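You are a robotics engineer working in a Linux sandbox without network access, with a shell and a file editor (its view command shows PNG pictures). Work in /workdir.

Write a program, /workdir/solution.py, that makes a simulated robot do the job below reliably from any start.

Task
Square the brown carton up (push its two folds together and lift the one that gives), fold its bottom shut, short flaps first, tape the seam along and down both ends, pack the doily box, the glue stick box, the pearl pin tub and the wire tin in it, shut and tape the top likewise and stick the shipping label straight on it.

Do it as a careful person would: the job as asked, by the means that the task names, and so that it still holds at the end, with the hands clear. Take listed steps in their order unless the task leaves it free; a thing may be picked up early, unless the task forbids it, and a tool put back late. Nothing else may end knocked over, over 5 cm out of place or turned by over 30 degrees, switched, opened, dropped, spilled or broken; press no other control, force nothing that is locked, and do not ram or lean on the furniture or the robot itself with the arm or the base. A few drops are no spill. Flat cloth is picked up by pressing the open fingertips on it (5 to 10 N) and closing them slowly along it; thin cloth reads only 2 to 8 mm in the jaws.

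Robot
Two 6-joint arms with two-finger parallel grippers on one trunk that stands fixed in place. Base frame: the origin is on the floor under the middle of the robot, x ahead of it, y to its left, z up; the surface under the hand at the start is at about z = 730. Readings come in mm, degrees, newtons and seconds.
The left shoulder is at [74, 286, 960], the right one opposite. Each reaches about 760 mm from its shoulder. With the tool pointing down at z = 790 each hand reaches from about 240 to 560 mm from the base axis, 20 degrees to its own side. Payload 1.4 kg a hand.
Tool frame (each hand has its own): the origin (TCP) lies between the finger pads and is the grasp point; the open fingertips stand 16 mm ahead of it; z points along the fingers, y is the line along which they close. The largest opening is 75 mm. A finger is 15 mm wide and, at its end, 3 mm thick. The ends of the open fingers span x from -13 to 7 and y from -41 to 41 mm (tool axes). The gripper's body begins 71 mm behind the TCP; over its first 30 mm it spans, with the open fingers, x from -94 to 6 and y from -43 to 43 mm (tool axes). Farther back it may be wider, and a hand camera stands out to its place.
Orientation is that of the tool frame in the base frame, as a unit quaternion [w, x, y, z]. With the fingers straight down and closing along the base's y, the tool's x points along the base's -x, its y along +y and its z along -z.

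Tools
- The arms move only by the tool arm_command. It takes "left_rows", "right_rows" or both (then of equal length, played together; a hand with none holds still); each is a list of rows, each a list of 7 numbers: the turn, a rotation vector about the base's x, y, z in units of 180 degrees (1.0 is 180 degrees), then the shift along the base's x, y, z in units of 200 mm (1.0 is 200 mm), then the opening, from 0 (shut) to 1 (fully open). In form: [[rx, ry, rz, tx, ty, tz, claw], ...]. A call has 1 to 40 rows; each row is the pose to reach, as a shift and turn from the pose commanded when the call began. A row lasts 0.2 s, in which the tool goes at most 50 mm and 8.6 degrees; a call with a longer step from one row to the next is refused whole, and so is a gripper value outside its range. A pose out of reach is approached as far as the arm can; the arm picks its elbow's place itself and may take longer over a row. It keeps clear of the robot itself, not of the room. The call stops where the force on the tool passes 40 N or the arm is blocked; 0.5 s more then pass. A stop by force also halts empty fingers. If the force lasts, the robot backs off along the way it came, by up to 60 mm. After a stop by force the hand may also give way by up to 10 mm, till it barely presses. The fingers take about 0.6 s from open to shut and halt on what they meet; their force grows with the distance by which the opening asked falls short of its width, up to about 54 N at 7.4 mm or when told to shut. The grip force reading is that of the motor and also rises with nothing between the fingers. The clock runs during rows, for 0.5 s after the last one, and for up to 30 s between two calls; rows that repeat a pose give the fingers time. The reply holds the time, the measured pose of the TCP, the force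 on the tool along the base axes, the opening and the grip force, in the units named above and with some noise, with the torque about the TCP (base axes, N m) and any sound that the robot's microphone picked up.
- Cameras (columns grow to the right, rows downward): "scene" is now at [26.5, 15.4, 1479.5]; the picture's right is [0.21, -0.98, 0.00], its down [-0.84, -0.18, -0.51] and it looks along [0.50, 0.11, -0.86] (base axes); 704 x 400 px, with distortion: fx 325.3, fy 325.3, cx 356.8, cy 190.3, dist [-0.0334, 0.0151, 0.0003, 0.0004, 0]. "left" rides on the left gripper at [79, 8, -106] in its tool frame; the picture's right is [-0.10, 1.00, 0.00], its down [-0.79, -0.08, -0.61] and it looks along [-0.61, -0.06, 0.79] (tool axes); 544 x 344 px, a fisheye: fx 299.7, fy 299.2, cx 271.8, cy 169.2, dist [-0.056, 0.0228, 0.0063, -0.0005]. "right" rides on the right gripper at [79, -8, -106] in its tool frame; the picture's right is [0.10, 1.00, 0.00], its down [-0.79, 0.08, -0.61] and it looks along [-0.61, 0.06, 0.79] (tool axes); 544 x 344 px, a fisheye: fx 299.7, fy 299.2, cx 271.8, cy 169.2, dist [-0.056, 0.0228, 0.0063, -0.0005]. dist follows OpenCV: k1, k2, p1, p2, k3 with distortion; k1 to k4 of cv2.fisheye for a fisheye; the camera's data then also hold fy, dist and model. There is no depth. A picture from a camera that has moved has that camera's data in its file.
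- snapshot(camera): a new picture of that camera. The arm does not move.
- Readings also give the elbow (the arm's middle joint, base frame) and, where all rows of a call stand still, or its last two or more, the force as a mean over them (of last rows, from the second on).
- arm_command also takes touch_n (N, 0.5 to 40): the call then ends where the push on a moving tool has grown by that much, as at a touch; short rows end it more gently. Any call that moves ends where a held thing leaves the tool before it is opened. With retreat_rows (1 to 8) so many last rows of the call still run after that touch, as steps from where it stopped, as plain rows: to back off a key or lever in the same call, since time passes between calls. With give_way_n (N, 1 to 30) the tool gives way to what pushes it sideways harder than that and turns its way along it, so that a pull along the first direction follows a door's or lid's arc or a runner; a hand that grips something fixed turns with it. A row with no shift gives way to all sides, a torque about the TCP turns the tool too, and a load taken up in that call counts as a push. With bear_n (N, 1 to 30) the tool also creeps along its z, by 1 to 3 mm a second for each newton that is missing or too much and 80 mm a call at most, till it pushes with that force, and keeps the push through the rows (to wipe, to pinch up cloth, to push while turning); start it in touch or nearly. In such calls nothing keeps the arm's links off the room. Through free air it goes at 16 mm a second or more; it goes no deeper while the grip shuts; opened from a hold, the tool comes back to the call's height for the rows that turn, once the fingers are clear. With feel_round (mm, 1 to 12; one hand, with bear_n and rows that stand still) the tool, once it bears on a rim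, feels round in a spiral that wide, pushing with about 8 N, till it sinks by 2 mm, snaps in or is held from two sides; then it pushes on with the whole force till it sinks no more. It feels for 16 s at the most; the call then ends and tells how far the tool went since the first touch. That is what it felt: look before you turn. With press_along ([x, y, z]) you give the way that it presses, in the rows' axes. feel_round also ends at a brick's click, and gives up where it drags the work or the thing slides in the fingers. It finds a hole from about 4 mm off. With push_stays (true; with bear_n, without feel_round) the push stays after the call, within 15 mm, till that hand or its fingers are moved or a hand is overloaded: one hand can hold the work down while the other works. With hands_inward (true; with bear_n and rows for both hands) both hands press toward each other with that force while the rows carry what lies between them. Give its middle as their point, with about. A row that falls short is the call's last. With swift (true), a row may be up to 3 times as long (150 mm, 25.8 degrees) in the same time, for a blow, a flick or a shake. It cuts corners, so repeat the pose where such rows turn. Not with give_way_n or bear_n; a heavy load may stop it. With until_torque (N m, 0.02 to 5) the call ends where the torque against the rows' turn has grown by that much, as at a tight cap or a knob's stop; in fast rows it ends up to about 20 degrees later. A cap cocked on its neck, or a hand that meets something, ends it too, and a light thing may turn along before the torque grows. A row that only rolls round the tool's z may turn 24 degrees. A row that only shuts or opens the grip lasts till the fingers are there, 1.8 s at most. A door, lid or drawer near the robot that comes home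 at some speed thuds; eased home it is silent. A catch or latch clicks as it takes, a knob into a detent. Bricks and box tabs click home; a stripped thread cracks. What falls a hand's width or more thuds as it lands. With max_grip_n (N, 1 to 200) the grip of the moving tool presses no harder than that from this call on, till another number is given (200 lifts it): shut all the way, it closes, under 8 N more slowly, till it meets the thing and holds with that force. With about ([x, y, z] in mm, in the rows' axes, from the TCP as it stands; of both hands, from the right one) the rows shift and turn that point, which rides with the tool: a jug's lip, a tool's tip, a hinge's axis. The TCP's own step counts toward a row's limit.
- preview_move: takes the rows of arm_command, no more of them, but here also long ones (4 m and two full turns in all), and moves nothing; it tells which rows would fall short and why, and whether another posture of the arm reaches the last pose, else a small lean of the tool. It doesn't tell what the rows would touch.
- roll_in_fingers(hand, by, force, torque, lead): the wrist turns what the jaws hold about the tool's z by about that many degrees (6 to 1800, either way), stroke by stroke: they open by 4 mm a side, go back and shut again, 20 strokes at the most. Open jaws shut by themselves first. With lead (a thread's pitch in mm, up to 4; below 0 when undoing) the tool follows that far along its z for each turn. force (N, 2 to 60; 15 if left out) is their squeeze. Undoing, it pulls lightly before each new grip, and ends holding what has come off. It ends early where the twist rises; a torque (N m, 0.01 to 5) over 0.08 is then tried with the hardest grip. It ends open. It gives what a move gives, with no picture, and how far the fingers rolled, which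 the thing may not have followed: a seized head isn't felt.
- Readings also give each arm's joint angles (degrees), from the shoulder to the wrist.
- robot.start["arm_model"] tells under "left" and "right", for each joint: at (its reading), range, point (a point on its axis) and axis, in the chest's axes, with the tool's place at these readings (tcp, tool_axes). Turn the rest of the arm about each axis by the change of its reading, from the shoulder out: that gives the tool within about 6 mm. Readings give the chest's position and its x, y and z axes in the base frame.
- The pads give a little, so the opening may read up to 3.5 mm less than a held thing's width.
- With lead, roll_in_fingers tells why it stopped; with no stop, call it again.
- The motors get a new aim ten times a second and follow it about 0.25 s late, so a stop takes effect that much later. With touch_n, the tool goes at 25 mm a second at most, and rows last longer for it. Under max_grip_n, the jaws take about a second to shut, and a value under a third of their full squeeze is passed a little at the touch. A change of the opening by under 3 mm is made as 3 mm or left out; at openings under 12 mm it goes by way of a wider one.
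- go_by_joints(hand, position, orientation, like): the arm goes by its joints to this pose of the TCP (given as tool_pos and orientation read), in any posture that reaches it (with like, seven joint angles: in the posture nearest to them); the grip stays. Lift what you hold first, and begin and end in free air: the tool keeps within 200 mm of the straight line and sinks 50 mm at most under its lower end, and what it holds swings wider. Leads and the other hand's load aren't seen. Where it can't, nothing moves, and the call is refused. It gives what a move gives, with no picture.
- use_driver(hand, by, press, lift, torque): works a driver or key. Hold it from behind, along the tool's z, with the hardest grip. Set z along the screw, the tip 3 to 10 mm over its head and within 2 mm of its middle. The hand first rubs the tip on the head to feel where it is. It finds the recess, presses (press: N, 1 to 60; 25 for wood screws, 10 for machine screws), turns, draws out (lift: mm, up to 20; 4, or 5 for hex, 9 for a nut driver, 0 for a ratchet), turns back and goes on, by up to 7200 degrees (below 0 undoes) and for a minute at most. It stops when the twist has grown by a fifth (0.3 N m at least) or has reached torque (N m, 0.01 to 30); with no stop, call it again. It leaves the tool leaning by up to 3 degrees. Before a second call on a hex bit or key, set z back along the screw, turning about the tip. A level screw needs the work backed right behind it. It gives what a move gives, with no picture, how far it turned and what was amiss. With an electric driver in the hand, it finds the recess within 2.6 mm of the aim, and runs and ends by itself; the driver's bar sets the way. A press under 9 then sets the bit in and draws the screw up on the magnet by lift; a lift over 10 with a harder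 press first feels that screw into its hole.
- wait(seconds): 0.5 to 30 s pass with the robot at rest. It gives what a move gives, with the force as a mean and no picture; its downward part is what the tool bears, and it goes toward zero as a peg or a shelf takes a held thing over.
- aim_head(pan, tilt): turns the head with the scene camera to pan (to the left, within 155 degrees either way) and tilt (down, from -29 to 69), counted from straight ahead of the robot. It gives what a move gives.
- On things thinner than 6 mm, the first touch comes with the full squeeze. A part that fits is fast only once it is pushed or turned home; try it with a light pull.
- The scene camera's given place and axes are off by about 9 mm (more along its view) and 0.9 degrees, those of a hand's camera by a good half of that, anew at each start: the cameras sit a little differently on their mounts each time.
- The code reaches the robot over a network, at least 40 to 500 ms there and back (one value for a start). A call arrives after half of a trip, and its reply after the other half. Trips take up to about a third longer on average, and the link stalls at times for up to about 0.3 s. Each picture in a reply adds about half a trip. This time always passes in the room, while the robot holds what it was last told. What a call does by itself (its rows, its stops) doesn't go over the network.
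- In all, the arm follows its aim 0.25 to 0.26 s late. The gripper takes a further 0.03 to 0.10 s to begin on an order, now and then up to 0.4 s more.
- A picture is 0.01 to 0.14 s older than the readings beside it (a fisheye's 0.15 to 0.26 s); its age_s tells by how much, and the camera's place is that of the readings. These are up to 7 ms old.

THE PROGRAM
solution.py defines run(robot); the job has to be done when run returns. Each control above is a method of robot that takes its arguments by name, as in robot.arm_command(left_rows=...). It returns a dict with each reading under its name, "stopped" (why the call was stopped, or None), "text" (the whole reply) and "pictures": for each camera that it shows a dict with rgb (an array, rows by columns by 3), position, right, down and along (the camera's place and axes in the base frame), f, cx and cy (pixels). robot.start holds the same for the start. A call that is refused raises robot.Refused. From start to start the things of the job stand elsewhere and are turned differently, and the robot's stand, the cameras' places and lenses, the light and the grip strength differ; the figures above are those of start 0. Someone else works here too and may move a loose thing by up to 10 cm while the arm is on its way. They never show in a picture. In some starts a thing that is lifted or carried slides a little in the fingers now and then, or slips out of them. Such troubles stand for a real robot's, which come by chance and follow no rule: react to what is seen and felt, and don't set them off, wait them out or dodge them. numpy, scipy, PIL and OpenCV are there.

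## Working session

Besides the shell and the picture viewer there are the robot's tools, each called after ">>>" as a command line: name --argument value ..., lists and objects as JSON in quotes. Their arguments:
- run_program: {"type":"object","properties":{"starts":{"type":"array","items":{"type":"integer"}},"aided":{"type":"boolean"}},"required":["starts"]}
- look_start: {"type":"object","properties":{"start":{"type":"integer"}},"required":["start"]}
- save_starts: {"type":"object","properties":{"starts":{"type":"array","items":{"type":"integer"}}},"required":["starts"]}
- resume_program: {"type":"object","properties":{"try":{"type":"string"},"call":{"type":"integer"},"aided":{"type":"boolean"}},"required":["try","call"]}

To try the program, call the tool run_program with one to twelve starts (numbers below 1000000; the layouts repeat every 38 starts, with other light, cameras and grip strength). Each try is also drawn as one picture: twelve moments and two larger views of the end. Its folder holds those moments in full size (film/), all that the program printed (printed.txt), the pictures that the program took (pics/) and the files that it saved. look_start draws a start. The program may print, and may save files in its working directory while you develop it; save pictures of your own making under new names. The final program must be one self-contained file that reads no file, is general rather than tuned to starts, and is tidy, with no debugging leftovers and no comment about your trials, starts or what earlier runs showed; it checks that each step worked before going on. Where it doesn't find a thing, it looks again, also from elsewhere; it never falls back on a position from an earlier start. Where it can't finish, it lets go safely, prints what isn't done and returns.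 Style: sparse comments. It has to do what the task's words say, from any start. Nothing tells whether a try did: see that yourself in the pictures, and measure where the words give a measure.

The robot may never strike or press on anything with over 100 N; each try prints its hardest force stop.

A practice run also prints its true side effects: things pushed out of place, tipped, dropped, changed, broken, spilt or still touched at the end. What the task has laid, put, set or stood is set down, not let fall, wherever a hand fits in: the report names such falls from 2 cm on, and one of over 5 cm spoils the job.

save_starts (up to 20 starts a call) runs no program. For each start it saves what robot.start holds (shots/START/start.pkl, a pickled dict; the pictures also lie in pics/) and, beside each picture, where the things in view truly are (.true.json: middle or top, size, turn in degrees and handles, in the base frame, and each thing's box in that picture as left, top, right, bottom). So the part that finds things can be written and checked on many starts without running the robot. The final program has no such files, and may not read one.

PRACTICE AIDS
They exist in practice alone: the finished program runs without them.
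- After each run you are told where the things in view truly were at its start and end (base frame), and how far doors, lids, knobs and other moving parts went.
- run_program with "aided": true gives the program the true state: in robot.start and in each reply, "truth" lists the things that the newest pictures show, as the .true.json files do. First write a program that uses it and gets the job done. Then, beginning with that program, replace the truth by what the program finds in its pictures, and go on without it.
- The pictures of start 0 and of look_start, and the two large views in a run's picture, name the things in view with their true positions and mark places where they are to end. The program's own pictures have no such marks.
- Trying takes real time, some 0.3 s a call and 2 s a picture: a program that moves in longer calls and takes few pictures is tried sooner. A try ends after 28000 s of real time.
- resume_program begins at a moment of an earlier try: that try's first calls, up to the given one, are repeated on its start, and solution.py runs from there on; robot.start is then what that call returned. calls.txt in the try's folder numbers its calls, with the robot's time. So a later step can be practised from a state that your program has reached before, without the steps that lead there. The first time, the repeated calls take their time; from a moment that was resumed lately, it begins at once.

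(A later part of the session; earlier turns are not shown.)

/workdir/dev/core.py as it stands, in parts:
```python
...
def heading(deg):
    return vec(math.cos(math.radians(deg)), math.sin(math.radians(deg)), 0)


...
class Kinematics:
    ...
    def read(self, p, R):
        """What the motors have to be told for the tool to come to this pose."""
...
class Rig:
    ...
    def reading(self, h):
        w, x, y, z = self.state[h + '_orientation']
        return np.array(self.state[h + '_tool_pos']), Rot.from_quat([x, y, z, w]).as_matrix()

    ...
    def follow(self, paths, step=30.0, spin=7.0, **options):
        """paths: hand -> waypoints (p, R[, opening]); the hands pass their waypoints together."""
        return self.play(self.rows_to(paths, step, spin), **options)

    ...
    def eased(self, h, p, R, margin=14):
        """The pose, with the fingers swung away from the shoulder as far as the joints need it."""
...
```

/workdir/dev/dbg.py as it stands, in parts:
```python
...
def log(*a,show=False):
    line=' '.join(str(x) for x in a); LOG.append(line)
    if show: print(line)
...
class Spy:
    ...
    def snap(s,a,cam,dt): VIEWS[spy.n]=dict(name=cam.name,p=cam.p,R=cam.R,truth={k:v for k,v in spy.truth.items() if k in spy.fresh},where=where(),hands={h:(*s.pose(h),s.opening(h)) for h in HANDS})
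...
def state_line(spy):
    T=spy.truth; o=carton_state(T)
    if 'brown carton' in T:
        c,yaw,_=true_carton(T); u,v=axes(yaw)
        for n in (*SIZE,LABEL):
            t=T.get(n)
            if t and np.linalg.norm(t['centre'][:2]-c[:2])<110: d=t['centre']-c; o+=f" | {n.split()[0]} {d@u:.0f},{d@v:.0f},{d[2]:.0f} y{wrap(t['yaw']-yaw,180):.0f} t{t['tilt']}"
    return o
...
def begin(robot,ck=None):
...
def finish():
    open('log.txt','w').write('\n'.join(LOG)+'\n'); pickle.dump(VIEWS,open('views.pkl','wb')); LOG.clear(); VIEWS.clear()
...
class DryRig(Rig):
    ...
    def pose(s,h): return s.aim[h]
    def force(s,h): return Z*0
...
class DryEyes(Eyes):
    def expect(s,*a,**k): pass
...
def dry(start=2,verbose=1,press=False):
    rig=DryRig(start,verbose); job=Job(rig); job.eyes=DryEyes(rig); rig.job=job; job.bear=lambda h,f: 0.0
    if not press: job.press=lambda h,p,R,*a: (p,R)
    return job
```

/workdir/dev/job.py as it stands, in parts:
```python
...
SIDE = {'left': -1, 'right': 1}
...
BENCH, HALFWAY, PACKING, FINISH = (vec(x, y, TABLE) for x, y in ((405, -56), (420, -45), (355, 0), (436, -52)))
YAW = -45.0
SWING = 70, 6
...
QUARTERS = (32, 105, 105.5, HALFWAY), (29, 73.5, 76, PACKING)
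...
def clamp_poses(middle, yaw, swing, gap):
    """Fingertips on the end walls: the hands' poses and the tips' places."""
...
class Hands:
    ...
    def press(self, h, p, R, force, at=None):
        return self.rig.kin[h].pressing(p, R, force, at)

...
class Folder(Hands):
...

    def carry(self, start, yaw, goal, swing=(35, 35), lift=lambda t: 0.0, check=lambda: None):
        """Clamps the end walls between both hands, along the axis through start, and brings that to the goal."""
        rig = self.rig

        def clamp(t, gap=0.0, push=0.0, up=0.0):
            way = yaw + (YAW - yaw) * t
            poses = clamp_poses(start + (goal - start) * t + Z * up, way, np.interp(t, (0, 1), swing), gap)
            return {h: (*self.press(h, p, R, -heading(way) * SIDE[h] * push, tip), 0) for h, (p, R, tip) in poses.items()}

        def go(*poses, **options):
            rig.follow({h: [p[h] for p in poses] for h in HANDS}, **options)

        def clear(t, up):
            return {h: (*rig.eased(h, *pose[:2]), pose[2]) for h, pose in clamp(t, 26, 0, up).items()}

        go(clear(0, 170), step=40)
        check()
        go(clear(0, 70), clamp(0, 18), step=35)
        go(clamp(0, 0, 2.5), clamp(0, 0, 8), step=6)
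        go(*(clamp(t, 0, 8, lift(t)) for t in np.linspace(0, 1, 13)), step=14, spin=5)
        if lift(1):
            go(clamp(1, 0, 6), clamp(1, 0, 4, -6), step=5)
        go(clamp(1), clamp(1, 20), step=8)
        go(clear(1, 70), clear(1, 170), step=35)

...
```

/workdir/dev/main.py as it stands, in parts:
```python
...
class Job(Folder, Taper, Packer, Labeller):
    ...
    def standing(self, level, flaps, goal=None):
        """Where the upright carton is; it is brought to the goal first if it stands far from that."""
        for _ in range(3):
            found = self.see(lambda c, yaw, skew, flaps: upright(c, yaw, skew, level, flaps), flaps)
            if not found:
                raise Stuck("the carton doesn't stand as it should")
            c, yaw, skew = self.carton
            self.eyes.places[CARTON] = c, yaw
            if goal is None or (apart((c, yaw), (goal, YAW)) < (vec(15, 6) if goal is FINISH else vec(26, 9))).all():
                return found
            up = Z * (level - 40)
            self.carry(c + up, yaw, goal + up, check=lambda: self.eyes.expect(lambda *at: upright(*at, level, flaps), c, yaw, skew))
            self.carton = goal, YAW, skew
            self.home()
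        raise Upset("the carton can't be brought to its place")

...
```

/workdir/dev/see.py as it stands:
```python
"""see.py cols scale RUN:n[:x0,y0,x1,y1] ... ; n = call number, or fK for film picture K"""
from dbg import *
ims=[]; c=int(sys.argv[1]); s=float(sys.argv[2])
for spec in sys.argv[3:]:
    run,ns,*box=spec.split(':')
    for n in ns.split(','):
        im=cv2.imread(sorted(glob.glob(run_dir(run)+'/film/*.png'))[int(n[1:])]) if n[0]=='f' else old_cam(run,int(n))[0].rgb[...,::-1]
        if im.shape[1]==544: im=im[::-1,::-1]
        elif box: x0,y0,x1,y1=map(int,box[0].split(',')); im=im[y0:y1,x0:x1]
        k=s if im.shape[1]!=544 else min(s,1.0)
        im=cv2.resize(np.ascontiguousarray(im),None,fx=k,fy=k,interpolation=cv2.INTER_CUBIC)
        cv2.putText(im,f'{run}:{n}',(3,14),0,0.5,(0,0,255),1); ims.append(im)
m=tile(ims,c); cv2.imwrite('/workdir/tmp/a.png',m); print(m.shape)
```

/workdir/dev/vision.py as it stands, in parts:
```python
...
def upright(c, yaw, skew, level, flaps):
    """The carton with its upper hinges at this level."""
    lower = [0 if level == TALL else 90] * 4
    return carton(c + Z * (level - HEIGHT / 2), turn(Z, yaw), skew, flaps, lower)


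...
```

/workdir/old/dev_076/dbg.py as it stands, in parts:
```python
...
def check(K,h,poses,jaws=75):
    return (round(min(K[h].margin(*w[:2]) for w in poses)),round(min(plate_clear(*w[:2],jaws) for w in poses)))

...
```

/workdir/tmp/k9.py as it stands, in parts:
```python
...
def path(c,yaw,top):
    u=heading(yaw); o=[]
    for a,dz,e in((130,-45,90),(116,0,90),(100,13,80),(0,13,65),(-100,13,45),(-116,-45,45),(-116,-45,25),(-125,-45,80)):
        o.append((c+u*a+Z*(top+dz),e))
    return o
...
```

```bash
cd /workdir; cut -c1-200 runs/085_start2/log.txt | head -48; cd dev; python see.py 3 1.5 085:206,216,226:200,40,560,330
```

```text
== 6 turning the carton over call 205 t0 | c[355, -88, 846] y-44 t90 bbf=90 btf=-2 fbf=90 lbf=90 lw=87 rbf=92
@206 carton [409.8 -45.1] -43.9 skew 85.6 [] agree 0.79 err [ 2.6 -6.3] 0.1 -1.7 | c[355, -88, 846] y-44 t90 bbf=90 btf=-2 fbf=90 lbf=90 lw=87 rbf=92 0.0s
@206 carton [443.8 -19.8] -45.2 skew 87.1 [] agree 0.56 err [36.6 19. ] -1.2 -0.2 | c[355, -88, 846] y-44 t90 bbf=90 btf=-2 fbf=90 lbf=90 lw=87 rbf=92 0.0s
@206 carton [442.6 -20.1] -43.9 skew 87.1 [] agree 0.56 err [35.3 18.7] 0.1 -0.2 | c[355, -88, 846] y-44 t90 bbf=90 btf=-2 fbf=90 lbf=90 lw=87 rbf=92 0.2s
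  #207 go:270<carry:275  L [ 288.9   37.7 1009.9] F[-0.9  1.2  0. ] o0.0 R [ 472.8 -172.7 1010.2] F[-0.4 -1.4  1.6] o0.0   
@208 expect [ 0.6  2.4 -0.8] c[355, -88, 846] y-44 t90 bbf=90 btf=-2 fbf=90 lbf=90 lw=87 rbf=92
  #209 go:270<carry:277  L [294.   36.  840.1] F[0.  0.1 2.6] o0.0 R [ 464.6 -166.8  843. ] F[-0.1 -0.8  1.5] o0.0   
  #210 go:270<carry:278  L [310.9  17.4 844.5] F[-4.3  3.1  0. ] o0.0 R [ 449.4 -151.7  841. ] F[ 5.4 -5.4  0.8] o0.0   
  #211 go:270<carry:279  L [347.7  42.7 864.1] F[-6.4  4.2  2.9] o0.0 R [ 496.8 -111.8  863.4] F[ 1.7 -5.8  0.9] o0.0   
  #212 go:270<carry:281  L [347.4  42.2 840.9] F[-3.7  3.2  1.4] o0.0 R [ 497.1 -115.3  841.6] F[-1.  -1.5 -0.3] o0.0   
  #213 go:270<carry:282  L [331.6  57.  840.4] F[ 1.1 -0.2 -1.2] o0.0 R [ 512.9 -133.4  847.4] F[-4.3 -0.7  0.2] o0.0   
  #214 go:270<carry:283  L [ 331.7   62.7 1010.5] F[-1.8  0.2 -0.8] o0.0 R [ 520.7 -137.6 1018.4] F[-4.9  0.6 -1.9] o0.0   
  #215 home:81<turn_over:181  L [ 271.3  405.  1001.6] F[2.2 0.7 0.8] o0.0 R [ 275.5 -441.5  993.5] F[ 1.7 -0.4  0.8] o0.0   
@216 carton [434.  -28.5] -38.8 skew 91.5 [] agree 0.54 err [-21.  -35.5] -1.8 4.2 | c[455, 7, 875] y-37 t180 bbf=90 fbf=90 lbf=90 lw=87 rbf=91 0.1s
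@216 carton [434.  -28.5] -38.8 skew 91.5 [] agree 0.54 err [-21.  -35.5] -1.8 4.2 | c[455, 7, 875] y-37 t180 bbf=90 fbf=90 lbf=90 lw=87 rbf=91 0.3s
@216 carton [460.5  -2. ] -37.8 skew 94.7 [] agree 0.83 err [ 5.5 -9. ] -0.8 7.4 | c[455, 7, 875] y-37 t180 bbf=90 fbf=90 lbf=90 lw=87 rbf=91 0.1s
  #217 go:270<carry:275  L [333.2  69.6 979.2] F[-1.4  1.2 -0.5] o0.0 R [ 539.8 -116.4  977.6] F[-4.  -0.7  0.2] o0.0   
@218 expect [-0.4  0.6  0. ] c[455, 7, 875] y-37 t180 bbf=90 fbf=90 lbf=90 lw=87 rbf=91
  #219 go:270<carry:277  L [341.2  66.8 810.9] F[-0.3 -0.1  1.8] o0.0 R [ 532.6 -112.8  809.4] F[-1.8 -0.6  2. ] o0.0   
  #220 go:270<carry:278  L [356.2  51.4 813.5] F[-8.3  5.4  0.2] o0.0 R [ 512.8 -100.8  810.4] F[ 6.4 -5.5  0.8] o0.0   
  #221 go:270<carry:279  L [280.8  85.8 831.7] F[-5.7  5.6  2.1] o0.0 R [430.8 -67.6 833.2] F[ 5.  -6.6  0.9] o0.0   
  #222 go:270<carry:281  L [280.1  86.8 811. ] F[-3.6  2.   0.9] o0.0 R [431.5 -69.  814.1] F[ 4.8 -1.1 -0.7] o0.0   
  #223 go:270<carry:282  L [264.8 100.6 813.9] F[-0.3 -1.1 -0.5] o0.0 R [448.3 -88.1 818.9] F[-2.8  0.2 -0.2] o0.0   
  #224 go:270<carry:283  L [261.2 105.9 979.8] F[-0.4  0.2 -1. ] o0.0 R [453.2 -91.7 987.9] F[-2.3 -1.  -2.4] o0.0   
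  #225 home:81<turn_over:181  L [273.5 402.  999.7] F[1.1 0.9 0.7] o0.0 R [ 275.9 -441.6  994.8] F[ 2.2 -1.4  1.5] o0.0   
@226 carton [344.  -2.] -45.0 skew 88.3 [] agree 0.55 err [-28. -31.] -2.0 1.0 | c[372, 29, 875] y-43 t180 bbf=90 fbf=90 lbf=90 lw=87 rbf=91 0.1s
@226 carton [343.9  -1.8] -44.8 skew 89.2 [] agree 0.56 err [-28.1 -30.8] -1.8 2.0 | c[372, 29, 875] y-43 t180 bbf=90 fbf=90 lbf=90 lw=87 rbf=91 0.3s
@226 carton [376.   20.2] -43.9 skew 94.9 [] agree 0.84 err [ 4.  -8.8] -0.9 7.6 | c[372, 29, 875] y-43 t180 bbf=90 fbf=90 lbf=90 lw=87 rbf=91 0.0s
  #227 go:270<carry:275  L [258.  106.1 977.9] F[-0.6  0.8 -0.8] o0.0 R [ 439.6 -105.8  982.2] F[-0.1 -0.1  1.8] o0.0   
@228 expect [0. 0. 0.] c[372, 29, 875] y-43 t180 bbf=90 fbf=90 lbf=90 lw=87 rbf=91
  ? #229 go:270<carry:277 margin 20 gap 210 plate 1
  #229 go:270<carry:277  L [260.  102.4 810.2] F[ 0.5 -0.7  1.5] o0.0 R [434.2 -97.7 811.5] F[-0.7 -0.1  2.2] o0.0   
  ? #230 go:270<carry:278 margin 18 gap 147 plate 1
  #230 go:270<carry:278  L [275.9  84.4 814.4] F[-6.   5.5 -1. ] o0.0 R [416.6 -83.3 811.3] F[ 6.2 -5.5 -0.5] o0.0   
  #231 go:270<carry:279  L [281.7  87.7 831.7] F[-5.7  4.6  0.8] o0.0 R [428.3 -68.6 834. ] F[ 1.7 -6.2  0.8] o0.0   
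  #232 go:270<carry:281  L [279.9  87.2 813. ] F[-2.1  2.2  1.7] o0.0 R [430.4 -69.5 813.2] F[ 1.  -3.1  0.4] o0.0   
  #233 go:270<carry:282  L [263.7 101.9 816.2] F[-0.1 -1.4 -2.8] o0.0 R [447.7 -85.5 819.7] F[-1.1 -0.6  0.4] o0.0   
  #234 go:270<carry:283  L [262.5 106.7 981.1] F[ 0.  -0.4 -1. ] o0.0 R [451.4 -89.9 987.5] F[-0.9 -0.4 -1.6] o0.0   
  #235 home:81<turn_over:181  L [ 271.   402.7 1002. ] F[ 2.5 -0.4  1.1] o0.0 R [ 274.4 -441.   994.6] F[0.9 0.1 1.4] o0.0   
@236 carton [346.5  -1. ] -45.6 skew 89.4 [] agree 0.57 err [-26.5 -31. ] -1.6 2.1 | c[373, 30, 875] y-44 t180 bbf=90 fbf=90 lbf=90 lw=87 rbf=91 0.1s
@236 carton [346.4  -1. ] -45.6 skew 89.2 [] agree 0.57 err [-26.6 -31. ] -1.6 2.0 | c[373, 30, 875] y-44 t180 bbf=90 fbf=90 lbf=90 lw=87 rbf=91 0.2s
@236 carton [377.2  21.5] -44.5 skew 94.9 [] agree 0.84 err [ 4.2 -8.5] -0.5 7.6 | c[373, 30, 875] y-44 t180 bbf=90 fbf=90 lbf=90 lw=87 rbf=91 0.0s
  #237 go:270<carry:275  L [259.2 105.9 981. ] F[0.4 0.2 1.3] o0.0 R [ 439.9 -103.6  979. ] F[ 0.  -0.4  1.2] o0.0   
@238 expect [ 0.   0.2 -0.2] c[373, 30, 875] y-44 t180 bbf=90 fbf=90 lbf=90 lw=87 rbf=91
  ? #239 go:270<carry:277 margin 20 gap 210 plate 1
  #239 go:270<carry:277  L [264.7 104.4 812.3] F[ 0.  -0.7  2.4] o0.0 R [434.2 -98.1 811.3] F[ 0.1 -0.4  1.3] o0.0   
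  ? #240 go:270<carry:278 margin 17 gap 147 plate 1
  #240 go:270<carry:278  L [277.3  86.8 814.9] F[-4.6  5.5  0.1] o0.0 R [416.2 -82.4 810. ] F[ 5.1 -5.3  1.1] o0.0   
(435, 1620, 3)
```

View /workdir/tmp/a.png

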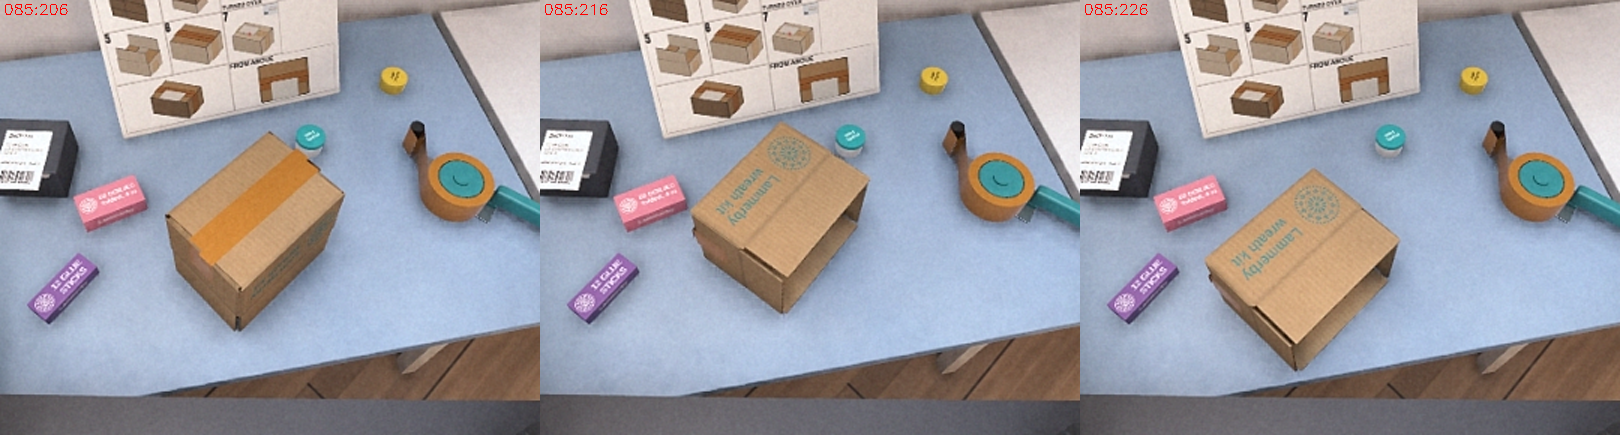

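```bash
cd /workdir/dev; python - <<'E'
s=open('job.py').read()
a=s.index('    def carry(self')
s=s[:a]+'''    def carry(self, way, check):
        """Clamps the end walls between both hands and leads them along a way of (middle, yaw, swing)."""
        rig = self.rig

        def clamp(at, gap=0.0, push=0.0, up=0.0):
            poses = clamp_poses(at[0] + Z * up, *at[1:], gap)
            return {h: (*self.press(h, p, R, -heading(at[1]) * SIDE[h] * push, tip), 0) for h, (p, R, tip) in poses.items()}

        def go(*poses, **options):
            rig.follow({h: [p[h] for p in poses] for h in HANDS}, **options)

        def clear(at, up):
            return {h: (*rig.eased(h, *pose[:2]), pose[2]) for h, pose in clamp(at, 26, 0, up).items()}

        first, last = way[0], way[-1]
        go(clear(first, 170), step=40)
        check()
        go(clear(first, 70), clamp(first, 18), step=35)
        go(clamp(first, 0, 2.5), clamp(first, 0, 9), step=6)
        go(*(clamp(at, 0, 9) for at in way), step=12, spin=5)
        go(clamp(last, 0, 4), clamp(last), clamp(last, 20), step=8)
        go(clear(last, 70), clear(last, 170), step=35)

    def slide(self, c, yaw, goal, level, check):
        self.carry([(c + (goal - c) * t + Z * (level - 40), yaw + (YAW - yaw) * t, 35) for t in np.linspace(0, 1, 9)], check)

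    def tip(self, c, yaw, quarter, check):
        """A quarter turn away from the robot: most of it in the air, the rest over the carton's lower edge."""
        nearer, before, after, goal = quarter
        reach, v = math.hypot(before, after), heading(YAW + 90)
        start, end = c - heading(yaw + 90) * nearer, goal - v * after / 2
        way = [(start + (end - start) * t + Z * np.interp(t, (0, 0.1, 0.45), (before, before + 25, reach + 10)),
                yaw + (YAW - yaw) * t, np.interp(t, (0, 1), SWING)) for t in np.linspace(0, 1, 11)]
        way += [(goal - v * after * back + Z * up, YAW, SWING[1])
                for back, up in ((0.42, 0.94 * reach), (0.2, 0.84 * reach), (0, after + 4), (0, after - 5))]
        self.carry(way, check)
'''
open('job.py','w').write(s)
s=open('main.py').read()
s=s.replace('''            up = Z * (level - 40)
            self.carry(c + up, yaw, goal + up, check=lambda: self.eyes.expect(lambda *at: upright(*at, level, flaps), c, yaw, skew))
''','''            self.slide(c, yaw, goal, level, lambda: self.eyes.expect(lambda *at: upright(*at, level, flaps), c, yaw, skew))
''')
open('main.py','w').write(s)
E
cat > ../tmp/t_flip.py <<'E'
import sys; sys.path.insert(0,'/workdir/dev')
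from dbg import *
v=heading(YAW+90)
for q,c in ((0,BENCH),(1,HALFWAY+v*11),(1,HALFWAY+v*45)):
    W=[]
    for d,dy in (((0,0,0),0),((12,12,0),6),((-12,12,0),-6),((12,-12,0),-6),((-12,-12,0),6),((-12,-12,0),-6),((12,12,0),-6)):
        job=dry(verbose=0,press=True)
        job.tip(c+d,YAW+dy,QUARTERS[q],lambda:0)
        W.append(job.rig.worst)
    print(q,np.round(W[0]),np.round(np.min(W,0)))
E
python ../tmp/t_flip.py
```

```text
0 [ 12. 142.  32.] [ 12. 142.  32.]
1 [ 17. 140.  11.] [ 17. 140.   8.]
1 [ 17. 139.  33.] [ 17. 139.  20.]
```

>>> resume_program --try "083_start2" --call 205 --aided true

```text
start 2: the program ran to its end; ended at 455 s after 46 calls; force stops 0; side effects: none; picture: runs/086_start2/film.png
truly, at the start (base frame, mm): brown carton middle [386.0, 0.0, 732.0], turned -88.0 degrees; doily box middle [496.0, 194.0, 746.0], turned -64.0 degrees; brown carton inside top [347.0, -1.0, 803.0], turned -88.0 degrees; glue stick box middle [346.0, 247.0, 741.0], turned -36.0 degrees; pearl pin tub middle [630.0, -142.0, 747.0], turned 127.0 degrees; wire tin middle [788.0, -315.0, 743.0], turned 159.0 degrees; shipping label middle [539.0, 330.0, 805.0], turned -91.0 degrees; doily ruffle middle [202.0, 558.0, 769.0], turned -16.0 degrees; doily ruffle middle [285.0, 574.0, 769.0], turned 31.0 degrees; doily ruffle middle [186.0, 643.0, 769.0], turned -157.0 degrees; doily ruffle middle [268.0, 659.0, 769.0], turned -110.0 degrees; ribbon bow middle [390.0, 595.0, 762.0], turned 101.0 degrees; teal tape gun middle [497.0, -400.0, 759.0], turned 16.0 degrees; pick board middle [277.0, 617.0, 743.0], turned -79.0 degrees; doily ruffle middle [351.0, 675.0, 769.0], turned -63.0 degrees; brown carton right bottom flap middle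 [315.0, -173.0, 734.0], turned to -0.0 degrees (shut 90.0, open 0.0)
truly, at the end (base frame, mm): brown carton middle [314.0, -30.0, 875.0], turned -46.0 degrees; doily box middle [496.0, 194.0, 746.0], turned -64.0 degrees; brown carton inside top [342.0, -3.0, 804.0], turned -46.0 degrees; glue stick box middle [346.0, 247.0, 741.0], turned -36.0 degrees; pearl pin tub middle [630.0, -142.0, 747.0], turned 127.0 degrees; wire tin middle [788.0, -315.0, 743.0], turned 159.0 degrees; shipping label middle [539.0, 330.0, 805.0], turned -91.0 degrees; doily ruffle middle [202.0, 558.0, 769.0], turned -16.0 degrees; doily ruffle middle [285.0, 574.0, 769.0], turned 31.0 degrees; ribbon bow middle [390.0, 595.0, 762.0], turned 101.0 degrees; doily ruffle middle [186.0, 643.0, 769.0], turned -157.0 degrees; doily ruffle middle [268.0, 659.0, 769.0], turned -110.0 degrees; pick board middle [277.0, 617.0, 743.0], turned -79.0 degrees; brown carton right top flap middle [331.0, -159.0, 804.0], turned to 1.2 degrees (shut 90.0, open 0.0); teal tape gun middle [519.0, -416.0, 759.0], turned 57.0 degrees; doily ruffle middle [351.0, 675.0, 769.0], turned -63.0 degrees
truly, parts that move: brown carton right bottom flap turns from 90 (shut) to 0 (open) degrees: -0 at the start, -0 to 92.3 on the way, 90.2 at the end; brown carton left bottom flap turns from 90 (shut) to 0 (open) degrees: 90 at the start, 89.9 to 90 on the way, 89.9 at the end; brown carton right wall turns from 90 (shut) to 0 (open) degrees: 87.3 at the start, 87.3 to 87.3 on the way, 87.3 at the end; brown carton left wall turns from 90 (shut) to 0 (open) degrees: 87.3 at the start, 87.3 to 87.3 on the way, 87.3 at the end; brown carton front bottom flap turns from 90 (shut) to 0 (open) degrees: 90.3 at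 the start, 90.2 to 90.3 on the way, 90.2 at the end; brown carton back bottom flap turns from 90 (shut) to 0 (open) degrees: 90.3 at the start, 90.1 to 90.3 on the way, 90.1 at the end; brown carton back wall turns from 90 (shut) to 0 (open) degrees: 92.7 at the start, 92.7 to 92.8 on the way, 92.7 at the end; brown carton right top flap turns from 90 (shut) to 0 (open) degrees: -0 at the start, -0 to 1.2 on the way, 1.2 at the end
== 6 turning the carton over call 205 t0 | c[355, -88, 846] y-44 t90 bbf=90 btf=-2 fbf=90 lbf=90 lw=87 rbf=92
  #227 go:269<carry:277  L [209.3  47.4 828. ] F[-0.1  0.5  1.6] o0.0 R [ 371.3 -160.8  808.4] F[ 0.3 -1.2  2.4] o0.0   {'left hand out of reach, approached as far as the arm can': "row 6 (row 6: the arm would meet the robot's body; short by 15.0 mm and 0.0 degrees)"}
!! #227 Upset out of reach go:269<carry:277
  #234 go:269<carry:277  L [208.5  51.8 828.1] F[ 0.6 -0.4  2.7] o0.0 R [ 370.6 -159.8  807.6] F[-1.4 -0.6  2.6] o0.0   {'left hand out of reach, approached as far as the arm can': "row 6 (row 6: the arm would meet the robot's body; short by 20.0 mm and 0.0 degrees)"}
!! #234 Upset out of reach go:269<carry:277
  #241 go:269<carry:277  L [208.8  52.5 828.3] F[-0.7 -0.6  2.1] o0.0 R [ 369.1 -161.7  810.2] F[-0.2 -0.1  2.3] o0.0   {'left hand out of reach, approached as far as the arm can': "row 6 (row 6: the arm would meet the robot's body; short by 19.0 mm and 0.0 degrees)"}
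!! #241 Upset out of reach go:269<carry:277
  #248 go:269<carry:277  L [210.8  47.8 826.4] F[-1.5  0.1  2.1] o0.0 R [ 370.4 -159.9  808.5] F[-0.6 -1.5  1.9] o0.0   {'left hand out of reach, approached as far as the arm can': "row 6 (row 6: the arm would meet the robot's body; short by 18.0 mm and 0.0 degrees)"}
!! #248 Upset out of reach go:269<carry:277
!! #251 Stuck out of reach attempt:18
STUCK in 6 turning the carton over c[314, -30, 875] y-46 t180 bbf=90 fbf=90 lbf=90 lw=87 rbf=90
```

```bash
cd /workdir; cut -c1-200 runs/086_start2/log.txt | head -30; cd dev; python see.py 4 0.7 086:f1,f2,f3,f4,f5,f6,f7,f8; ls ../runs/086_start2/film; ls ../old/dev_076; grep -n "def tip" -A32 ../old/dev_076/*.py | head -80
```

```text
== 6 turning the carton over call 205 t0 | c[355, -88, 846] y-44 t90 bbf=90 btf=-2 fbf=90 lbf=90 lw=87 rbf=92
@206 carton [409.8 -44.8] -44.1 skew 85.6 [] agree 0.79 err [ 2.6 -6. ] -0.1 -1.7 | c[355, -88, 846] y-44 t90 bbf=90 btf=-2 fbf=90 lbf=90 lw=87 rbf=92 0.1s
@206 carton [444.1 -19.6] -45.2 skew 86.8 [] agree 0.56 err [36.8 19.2] -1.2 -0.5 | c[355, -88, 846] y-44 t90 bbf=90 btf=-2 fbf=90 lbf=90 lw=87 rbf=92 0.1s
@206 carton [443.6 -19.2] -44.2 skew 87.5 [] agree 0.55 err [36.4 19.6] -0.2 0.2 | c[355, -88, 846] y-44 t90 bbf=90 btf=-2 fbf=90 lbf=90 lw=87 rbf=92 0.2s
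  #207 go:269<carry:275  L [ 288.5   38.3 1009.6] F[ 0.9 -1.3  2.2] o0.0 R [ 472.7 -173.6 1010.6] F[-2.1 -0.9  0.9] o0.0   
@208 expect [ 0.9  2.2 -0.2] c[355, -88, 846] y-44 t90 bbf=90 btf=-2 fbf=90 lbf=90 lw=87 rbf=92
  #209 go:269<carry:277  L [293.7  36.7 840. ] F[0.2 0.2 2.5] o0.0 R [ 463.9 -167.1  842.2] F[-0.8 -0.7  1.7] o0.0   
  #210 go:269<carry:278  L [310.4  17.3 843.8] F[-7.5  8.2 -0.2] o0.0 R [ 448.7 -150.6  842. ] F[ 6.1 -6.8  1.1] o0.0   
  #211 go:269<carry:279  L [347.9  40.7 847.8] F[-7.4  4.4  3.3] o0.0 R [ 498.7 -111.5  845. ] F[ 6.2 -4.8  2.6] o0.0   
  #212 go:269<carry:280  L [331.7  57.9 836.4] F[ 1.7  0.3 -1.8] o0.0 R [ 513.8 -132.9  842.3] F[-3.5  0.6 -0.5] o0.0   
  #213 go:269<carry:281  L [ 328.4   59.4 1002.8] F[-1.5  0.4 -1.3] o0.0 R [ 515.2 -138.4 1014.6] F[-1.1 -0.2 -0.8] o0.0   
  #214 home:81<turn_over:180  L [270.3 402.  998. ] F[0.9 0.5 1.4] o0.0 R [ 276.4 -440.2  995. ] F[ 0.9 -0.1  0.9] o0.0   
@215 carton [410.5 -45.8] -45.0 skew 88.5 [] agree 0.56 err [-29.5 -30.8] -2.0 1.2 | c[440, -15, 875] y-43 t180 bbf=90 btf=-2 fbf=90 lbf=90 lw=87 rbf=91 0.1s
@215 carton [410.5 -45.8] -45.0 skew 88.5 [] agree 0.56 err [-29.5 -30.8] -2.0 1.2 | c[440, -15, 875] y-43 t180 bbf=90 btf=-2 fbf=90 lbf=90 lw=87 rbf=91 0.3s
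@215 carton [444.  -24.8] -43.8 skew 94.5 [] agree 0.83 err [ 4.  -9.8] -0.8 7.2 | c[440, -15, 875] y-43 t180 bbf=90 btf=-2 fbf=90 lbf=90 lw=87 rbf=91 0.0s
  #216 go:269<carry:275  L [322.5  61.  977.7] F[-0.1  1.6 -0.7] o0.0 R [ 508.6 -147.6  980.6] F[-0.2  0.3  1.2] o0.0   
@217 expect [0. 0. 0.] c[440, -15, 875] y-43 t180 bbf=90 btf=-2 fbf=90 lbf=90 lw=87 rbf=91
  #218 go:269<carry:277  L [329.2  57.5 809.7] F[-0.9 -0.3  1.3] o0.0 R [ 502.1 -142.4  810.1] F[-2.3 -0.9  1.6] o0.0   
  #219 go:269<carry:278  L [344.2  38.9 813. ] F[-7.2  6.7  5.6] o0.0 R [ 485.  -128.4  810.3] F[ 8.1 -6.9 -1.7] o0.0   
  #220 go:269<carry:279  L [280.3  83.6 821.3] F[-9.8  6.   4.2] o0.0 R [432.3 -65.9 816.8] F[ 8.9 -7.3  2.6] o0.0   
  #221 go:269<carry:280  L [264.1 101.1 809.3] F[ 0.7 -0.2 -0.5] o0.0 R [448.  -86.3 812.2] F[-1.7 -0.7  0.7] o0.0   
  #222 go:269<carry:281  L [260.9 105.1 975.9] F[-0.9 -0.3 -1.9] o0.0 R [454.  -91.6 984.1] F[ 0.9  0.9 -0.9] o0.0   
  #223 home:81<turn_over:180  L [ 270.6  402.6 1002.7] F[ 0.9 -0.3 -0.2] o0.0 R [ 274.1 -441.2  993.2] F[0.  0.8 0.5] o0.0   
@224 carton [245.2 -67.8] 38.9 skew 78.2 [] agree -0.22 err [-68.8 -37.8] 84.9 -9.1 | c[314, -30, 875] y-46 t180 bbf=90 fbf=90 lbf=90 lw=87 rbf=90 0.1s
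@224 carton [ 239.8 -547.9] -47.5 skew 108.0 [] agree 0.52 err [ -74.2 -517.9] -1.5 20.7 | c[314, -30, 875] y-46 t180 bbf=90 fbf=90 lbf=90 lw=87 rbf=90 0.4s
@224 carton [315.8 -38.8] -45.6 skew 94.5 [] agree 0.70 err [ 1.8 -8.8] 0.4 7.2 | c[314, -30, 875] y-46 t180 bbf=90 fbf=90 lbf=90 lw=87 rbf=90 0.1s
  #225 go:269<carry:275  L [205.   49.6 979.2] F[-0.5  1.7 -1. ] o0.0 R [ 376.  -165.5  980.8] F[ 1.  -0.1  0.3] o0.0   
@226 expect [-0.2  0.2  0. ] c[314, -30, 875] y-46 t180 bbf=90 fbf=90 lbf=90 lw=87 rbf=90
  ? #227 go:269<carry:277 margin 13 gap 210 plate -19
  #227 go:269<carry:277  L [209.3  47.4 828. ] F[-0.1  0.5  1.6] o0.0 R [ 371.3 -160.8  808.4] F[ 0.3 -1.2  2.4] o0.0   {'left hand out of reach, approached as far as the arm can': "row 6 (row 6: the 
(560, 1792, 3)
00_358s.png
01_361s.png
02_383s.png
03_384s.png
04_387s.png
05_406s.png
06_419s.png
07_422s.png
08_431s.png
09_434s.png
10_447s.png
11_455s.png
__pycache__
core.py
dbg.py
eyes.py
hm.py
job.py
montage.py
overlay.py
pack.py
room.py
t_kin.py
t_views.py
truecam.py
vision.py
../old/dev_076/job.py:327:    def tip(self, axis, yaw, goal, goal_yaw, below, beyond):
../old/dev_076/job.py-328-        """A quarter turn away from the robot. The carton reaches so far below the axis and beyond it."""
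../old/dev_076/job.py-329-        def lift(t):
../old/dev_076/job.py-330-            return 14 + np.dot(tilted(X, Y, 76 * t)[:2], (below, beyond)) - below - (beyond - below) * t
../old/dev_076/job.py-331-        self.carry(axis + Z * below, yaw, goal + Z * beyond, goal_yaw, (82, 6), lift)
```

View /workdir/tmp/a.png

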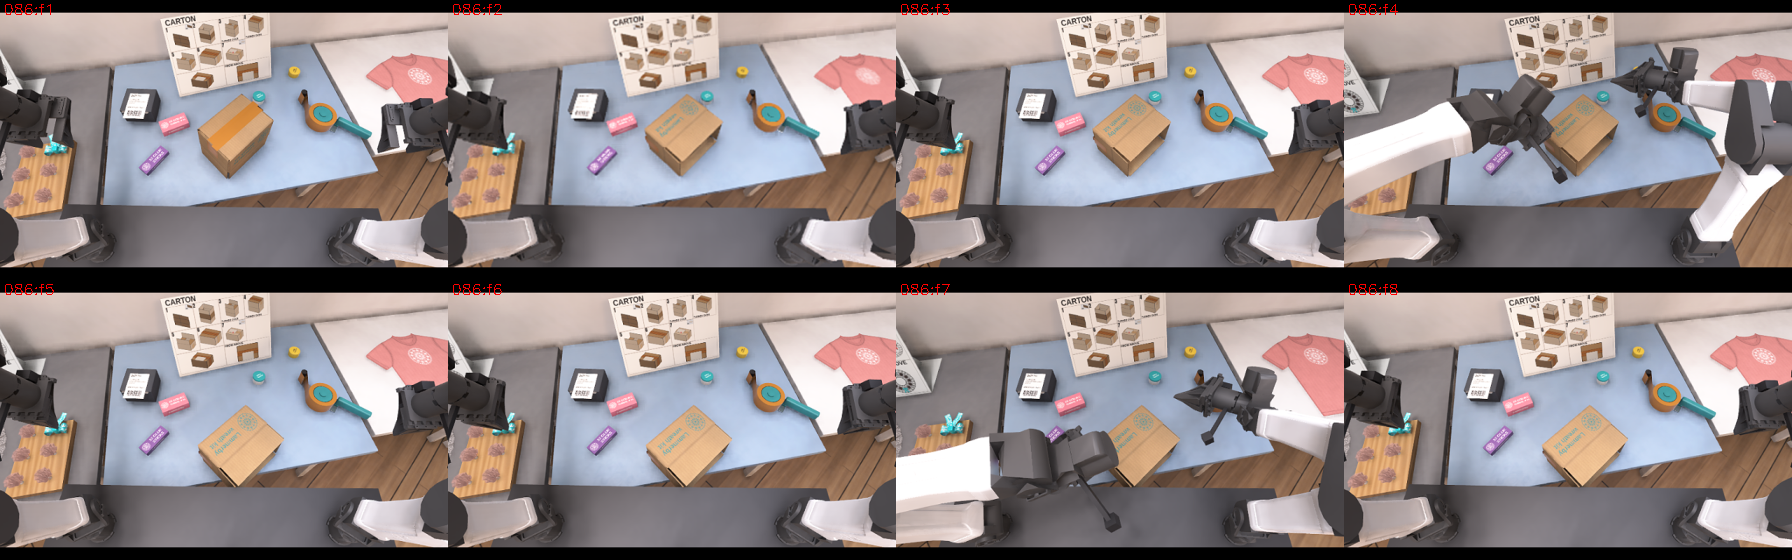

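```bash
cd /workdir; cat > solution.py <<'E'
import sys; sys.path.insert(0,'/workdir/dev')
from dbg import *
def stepwise(rig,spy,line,chunk):
    f=rig.follow
    def g(paths,**o):
        n=len(next(iter(paths.values())))
        if n<line: return f(paths,**o)
        for k in range(0,n,chunk):
            f({h:p[k:k+chunk] for h,p in paths.items()},**o); rig.snap('scene'); log(spy.n,state_line(spy),rig.force('left'),rig.force('right'),show=True)
    rig.follow=g
def run(robot):
    spy,job=begin(robot,'083/6'); rig=job.rig
    for h in HANDS: rig.order[h]=rig.reading(h); rig.aim[h]=rig.pose(h); rig.jaws[h]=0
    stepwise(rig,spy,10,2)
    try: job.tip(vec(444,-24.8,730),-43.8,QUARTERS[1],lambda:0)
    finally: finish()
E
```

```text
(no output)
```

>>> resume_program --try "086_start2" --call 215 --aided true

```text
start 2: the program ran to its end; ended at 409 s after 21 calls; force stops 0; side effects: none; picture: runs/087_start2/film.png
truly, at the start (base frame, mm): brown carton middle [386.0, 0.0, 732.0], turned -88.0 degrees; doily box middle [496.0, 194.0, 746.0], turned -64.0 degrees; brown carton inside top [347.0, -1.0, 803.0], turned -88.0 degrees; glue stick box middle [346.0, 247.0, 741.0], turned -36.0 degrees; pearl pin tub middle [630.0, -142.0, 747.0], turned 127.0 degrees; wire tin middle [788.0, -315.0, 743.0], turned 159.0 degrees; shipping label middle [539.0, 330.0, 805.0], turned -91.0 degrees; doily ruffle middle [202.0, 558.0, 769.0], turned -16.0 degrees; doily ruffle middle [285.0, 574.0, 769.0], turned 31.0 degrees; doily ruffle middle [186.0, 643.0, 769.0], turned -157.0 degrees; doily ruffle middle [268.0, 659.0, 769.0], turned -110.0 degrees; ribbon bow middle [390.0, 595.0, 762.0], turned 101.0 degrees; teal tape gun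 middle [497.0, -400.0, 759.0], turned 16.0 degrees; pick board middle [277.0, 617.0, 743.0], turned -79.0 degrees; doily ruffle middle [351.0, 675.0, 769.0], turned -63.0 degrees; brown carton right bottom flap middle [315.0, -173.0, 734.0], turned to -0.0 degrees (shut 90.0, open 0.0)
truly, at the end (base frame, mm): brown carton middle [397.0, 51.0, 777.0], turned -46.0 degrees; doily box middle [496.0, 194.0, 746.0], turned -64.0 degrees; brown carton inside top [346.0, 1.0, 738.0], turned -46.0 degrees; glue stick box middle [346.0, 247.0, 741.0], turned -36.0 degrees; pearl pin tub middle [630.0, -142.0, 747.0], turned 127.0 degrees; wire tin middle [788.0, -315.0, 743.0], turned 159.0 degrees; shipping label middle [539.0, 330.0, 805.0], turned -91.0 degrees; brown carton right top flap middle [418.0, -73.0, 855.0], turned to 1.2 degrees (shut 90.0, open 0.0); brown carton left top flap middle [276.0, 73.0, 855.0], turned to -1.4 degrees (shut 90.0, open 0.0); brown carton front top flap middle [397.0, 51.0, 859.0], turned to 0.7 degrees (shut 90.0, open 0.0); brown carton back top flap middle [299.0, -53.0, 859.0], turned to 0.7 degrees (shut 90.0, open 0.0); brown carton right wall middle [419.0, -74.0, 777.0], turned to 87.2 degrees (shut 90.0, open 0.0); brown carton left wall middle [277.0, 72.0, 777.0], turned to 87.2 degrees (shut 90.0, open 0.0); brown carton right bottom flap middle [393.0, -50.0, 736.0], turned to 89.8 degrees (shut 90.0, open 0.0); brown carton left bottom flap middle [303.0, 48.0, 736.0], turned to 89.8 degrees (shut 90.0, open 0.0); brown carton back wall middle [299.0, -53.0, 777.0], turned to 92.8 degrees (shut 90.0, open 0.0)
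truly, parts that move: brown carton right bottom flap turns from 90 (shut) to 0 (open) degrees: -0 at the start, -0 to 92.3 on the way, 89.8 at the end; brown carton left bottom flap turns from 90 (shut) to 0 (open) degrees: 90 at the start, 89.8 to 90 on the way, 89.8 at the end; brown carton right wall turns from 90 (shut) to 0 (open) degrees: 87.3 at the start, 87.2 to 87.3 on the way, 87.2 at the end; brown carton left wall turns from 90 (shut) to 0 (open) degrees: 87.3 at the start, 87.2 to 87.3 on the way, 87.2 at the end; brown carton front bottom flap turns from 90 (shut) to 0 (open) degrees: 90.3 at the start, 90.2 to 90.3 on the way, 90.2 at the end; brown carton back bottom flap turns from 90 (shut) to 0 (open) degrees: 90.3 at the start, 90.2 to 90.3 on the way, 90.2 at the end; brown carton back wall turns from 90 (shut) to 0 (open) degrees: 92.7 at the start, 92.7 to 92.8 on the way, 92.8 at the end; brown carton right top flap turns from 90 (shut) to 0 (open) degrees: -0 at the start, -0 to 1.2 on the way, 1.2 at the end
210 c[436, -16, 886] y-44 t174 bbf=90 fbf=90 lbf=90 lw=87 rbf=91 [-5.9  5.2 -0.6] [ 7.3 -6.5 -2.2]
212 c[425, -4, 891] y-44 t163 bbf=90 fbf=90 lbf=90 lw=87 rbf=91 [-5.6  4.7 -0.5] [ 8.8 -6.2 -2. ]
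214 c[413, 9, 886] y-45 t151 bbf=90 fbf=90 lbf=90 lw=87 rbf=90 [-6.5  5.9  0. ] [ 5.8 -6.7 -0.3]
216 c[400, 18, 875] y-46 t139 bbf=90 fbf=90 lbf=90 lw=87 rbf=90 [-5.8  6.  -0.1] [ 4.8 -6.2  0.8]
218 c[383, 25, 858] y-46 t126 bbf=90 fbf=90 lbf=90 lw=87 rbf=90 [-5.7  5.7 -0.3] [ 8.4 -6.7 -1.7]
220 c[378, 34, 833] y-45 t115 bbf=90 fbf=90 lbf=90 lw=87 rbf=90 [-6.3  6.5  0.6] [ 3.8 -6.   1.7]
222 c[398, 53, 789] y-46 t94 bbf=90 fbf=90 lbf=90 lw=87 rbf=90 [-8.6  6.2  0.5] [ 3.9 -6.8  0.2]
224 c[396, 52, 777] y-46 t90 bbf=90 fbf=90 lbf=90 lw=87 rbf=90 [-6.9  5.8  1.4] [ 6.9 -6.6  0.8]
```

```bash
cd /workdir; sed -i 's/stepwise(rig,spy,10,2)/stepwise(rig,spy,10,11)/' solution.py
```

```text
(no output)
```

>>> resume_program --try "086_start2" --call 215 --aided true

```text
start 2: the program ran to its end; ended at 403 s after 9 calls; force stops 0; side effects: none; picture: runs/088_start2/film.png
truly, at the start (base frame, mm): brown carton middle [386.0, 0.0, 732.0], turned -88.0 degrees; doily box middle [496.0, 194.0, 746.0], turned -64.0 degrees; brown carton inside top [347.0, -1.0, 803.0], turned -88.0 degrees; glue stick box middle [346.0, 247.0, 741.0], turned -36.0 degrees; pearl pin tub middle [630.0, -142.0, 747.0], turned 127.0 degrees; wire tin middle [788.0, -315.0, 743.0], turned 159.0 degrees; shipping label middle [539.0, 330.0, 805.0], turned -91.0 degrees; doily ruffle middle [202.0, 558.0, 769.0], turned -16.0 degrees; doily ruffle middle [285.0, 574.0, 769.0], turned 31.0 degrees; doily ruffle middle [186.0, 643.0, 769.0], turned -157.0 degrees; doily ruffle middle [268.0, 659.0, 769.0], turned -110.0 degrees; ribbon bow middle [390.0, 595.0, 762.0], turned 101.0 degrees; teal tape gun middle [497.0, -400.0, 759.0], turned 16.0 degrees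; pick board middle [277.0, 617.0, 743.0], turned -79.0 degrees; doily ruffle middle [351.0, 675.0, 769.0], turned -63.0 degrees; brown carton right bottom flap middle [315.0, -173.0, 734.0], turned to -0.0 degrees (shut 90.0, open 0.0)
truly, at the end (base frame, mm): brown carton middle [397.0, 52.0, 777.0], turned -46.0 degrees; doily box middle [496.0, 194.0, 746.0], turned -64.0 degrees; brown carton inside top [346.0, 2.0, 738.0], turned -46.0 degrees; glue stick box middle [346.0, 247.0, 741.0], turned -36.0 degrees; pearl pin tub middle [630.0, -142.0, 747.0], turned 127.0 degrees; wire tin middle [788.0, -315.0, 743.0], turned 159.0 degrees; shipping label middle [539.0, 330.0, 805.0], turned -91.0 degrees; brown carton left top flap middle [276.0, 73.0, 855.0], turned to -1.4 degrees (shut 90.0, open 0.0); brown carton right top flap middle [419.0, -73.0, 855.0], turned to 1.2 degrees (shut 90.0, open 0.0); brown carton front top flap middle [397.0, 51.0, 859.0], turned to 0.7 degrees (shut 90.0, open 0.0); brown carton back top flap middle [299.0, -53.0, 859.0], turned to 0.7 degrees (shut 90.0, open 0.0); brown carton left wall middle [277.0, 72.0, 777.0], turned to 87.2 degrees (shut 90.0, open 0.0); brown carton right wall middle [419.0, -74.0, 777.0], turned to 87.2 degrees (shut 90.0, open 0.0); brown carton left bottom flap middle [303.0, 48.0, 736.0], turned to 89.9 degrees (shut 90.0, open 0.0); brown carton right bottom flap middle [393.0, -49.0, 736.0], turned to 89.9 degrees (shut 90.0, open 0.0); brown carton back wall middle [299.0, -53.0, 777.0], turned to 92.8 degrees (shut 90.0, open 0.0)
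truly, parts that move: brown carton right bottom flap turns from 90 (shut) to 0 (open) degrees: -0 at the start, -0 to 90.9 on the way, 89.9 at the end; brown carton front top flap turns from 90 (shut) to 0 (open) degrees: 0.8 at the start, 0.7 to 0.8 on the way, 0.7 at the end; brown carton right top flap turns from 90 (shut) to 0 (open) degrees: 1.2 at the start, 1.2 to 1.2 on the way, 1.2 at the end; brown carton right wall turns from 90 (shut) to 0 (open) degrees: 87.3 at the start, 87.2 to 87.3 on the way, 87.2 at the end; brown carton left wall turns from 90 (shut) to 0 (open) degrees: 87.3 at the start, 87.2 to 87.3 on the way, 87.2 at the end; brown carton left top flap turns from 90 (shut) to 0 (open) degrees: -1.4 at the start, -1.4 to -1.4 on the way, -1.4 at the end; brown carton left bottom flap turns from 90 (shut) to 0 (open) degrees: 89.9 at the start, 89.9 to 89.9 on the way, 89.9 at the end; brown carton front bottom flap turns from 90 (shut) to 0 (open) degrees: 90.2 at the start, 90.2 to 90.2 on the way, 90.2 at the end
210 c[374, 26, 848] y-47 t119 bbf=90 fbf=90 lbf=90 lw=87 rbf=90 [-7.5  4.5  0.8] [ 4.1 -6.5  0.2]
212 c[397, 52, 778] y-45 t90 bbf=90 fbf=90 lbf=90 lw=87 rbf=90 [-8.5  5.8  1.5] [ 5.5 -4.9  0.1]
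```

```bash
cd /workdir; sed -i 's/stepwise(rig,spy,10,11)/stepwise(rig,spy,10,15)/' solution.py
```

```text
(no output)
```

>>> resume_program --try "086_start2" --call 215 --aided true

```text
start 2: the program ran to its end; ended at 403 s after 7 calls; force stops 0; side effects: none; picture: runs/089_start2/film.png
truly, at the start (base frame, mm): brown carton middle [386.0, 0.0, 732.0], turned -88.0 degrees; doily box middle [496.0, 194.0, 746.0], turned -64.0 degrees; brown carton inside top [347.0, -1.0, 803.0], turned -88.0 degrees; glue stick box middle [346.0, 247.0, 741.0], turned -36.0 degrees; pearl pin tub middle [630.0, -142.0, 747.0], turned 127.0 degrees; wire tin middle [788.0, -315.0, 743.0], turned 159.0 degrees; shipping label middle [539.0, 330.0, 805.0], turned -91.0 degrees; doily ruffle middle [202.0, 558.0, 769.0], turned -16.0 degrees; doily ruffle middle [285.0, 574.0, 769.0], turned 31.0 degrees; doily ruffle middle [186.0, 643.0, 769.0], turned -157.0 degrees; doily ruffle middle [268.0, 659.0, 769.0], turned -110.0 degrees; ribbon bow middle [390.0, 595.0, 762.0], turned 101.0 degrees; teal tape gun middle [497.0, -400.0, 759.0], turned 16.0 degrees; pick board middle [277.0, 617.0, 743.0], turned -79.0 degrees; doily ruffle middle [351.0, 675.0, 769.0], turned -63.0 degrees; brown carton right bottom flap middle [315.0, -173.0, 734.0], turned to -0.0 degrees (shut 90.0, open 0.0)
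truly, at the end (base frame, mm): brown carton middle [398.0, 52.0, 777.0], turned -46.0 degrees; doily box middle [496.0, 194.0, 746.0], turned -64.0 degrees; brown carton inside top [347.0, 2.0, 738.0], turned -46.0 degrees; glue stick box middle [346.0, 247.0, 741.0], turned -36.0 degrees; pearl pin tub middle [630.0, -142.0, 747.0], turned 127.0 degrees; wire tin middle [788.0, -315.0, 743.0], turned 159.0 degrees; shipping label middle [539.0, 330.0, 805.0], turned -91.0 degrees; brown carton left top flap middle [277.0, 74.0, 855.0], turned to -1.4 degrees (shut 90.0, open 0.0); brown carton right top flap middle [419.0, -72.0, 855.0], turned to 1.2 degrees (shut 90.0, open 0.0); brown carton front top flap middle [398.0, 52.0, 859.0], turned to 0.7 degrees (shut 90.0, open 0.0); brown carton back top flap middle [300.0, -52.0, 859.0], turned to 0.7 degrees (shut 90.0, open 0.0); brown carton left wall middle [278.0, 73.0, 777.0], turned to 87.2 degrees (shut 90.0, open 0.0); brown carton right wall middle [420.0, -73.0, 777.0], turned to 87.2 degrees (shut 90.0, open 0.0); brown carton left bottom flap middle [304.0, 49.0, 736.0], turned to 89.9 degrees (shut 90.0, open 0.0); brown carton right bottom flap middle [394.0, -49.0, 736.0], turned to 89.9 degrees (shut 90.0, open 0.0); brown carton back wall middle [300.0, -52.0, 777.0], turned to 92.8 degrees (shut 90.0, open 0.0)
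truly, parts that move: brown carton right bottom flap turns from 90 (shut) to 0 (open) degrees: -0 at the start, -0 to 90.9 on the way, 89.9 at the end; brown carton front top flap turns from 90 (shut) to 0 (open) degrees: 0.8 at the start, 0.7 to 0.8 on the way, 0.7 at the end; brown carton right top flap turns from 90 (shut) to 0 (open) degrees: 1.2 at the start, 1.2 to 1.2 on the way, 1.2 at the end; brown carton right wall turns from 90 (shut) to 0 (open) degrees: 87.3 at the start, 87.2 to 87.3 on the way, 87.2 at the end; brown carton left wall turns from 90 (shut) to 0 (open) degrees: 87.3 at the start, 87.2 to 87.3 on the way, 87.2 at the end; brown carton left top flap turns from 90 (shut) to 0 (open) degrees: -1.4 at the start, -1.4 to -1.4 on the way, -1.4 at the end; brown carton left bottom flap turns from 90 (shut) to 0 (open) degrees: 89.9 at the start, 89.9 to 89.9 on the way, 89.9 at the end; brown carton front bottom flap turns from 90 (shut) to 0 (open) degrees: 90.2 at the start, 90.2 to 90.2 on the way, 90.2 at the end
210 c[397, 53, 778] y-46 t90 bbf=90 fbf=90 lbf=90 lw=87 rbf=90 [-8.   4.5  0.6] [ 6.9 -6.   1.2]
```

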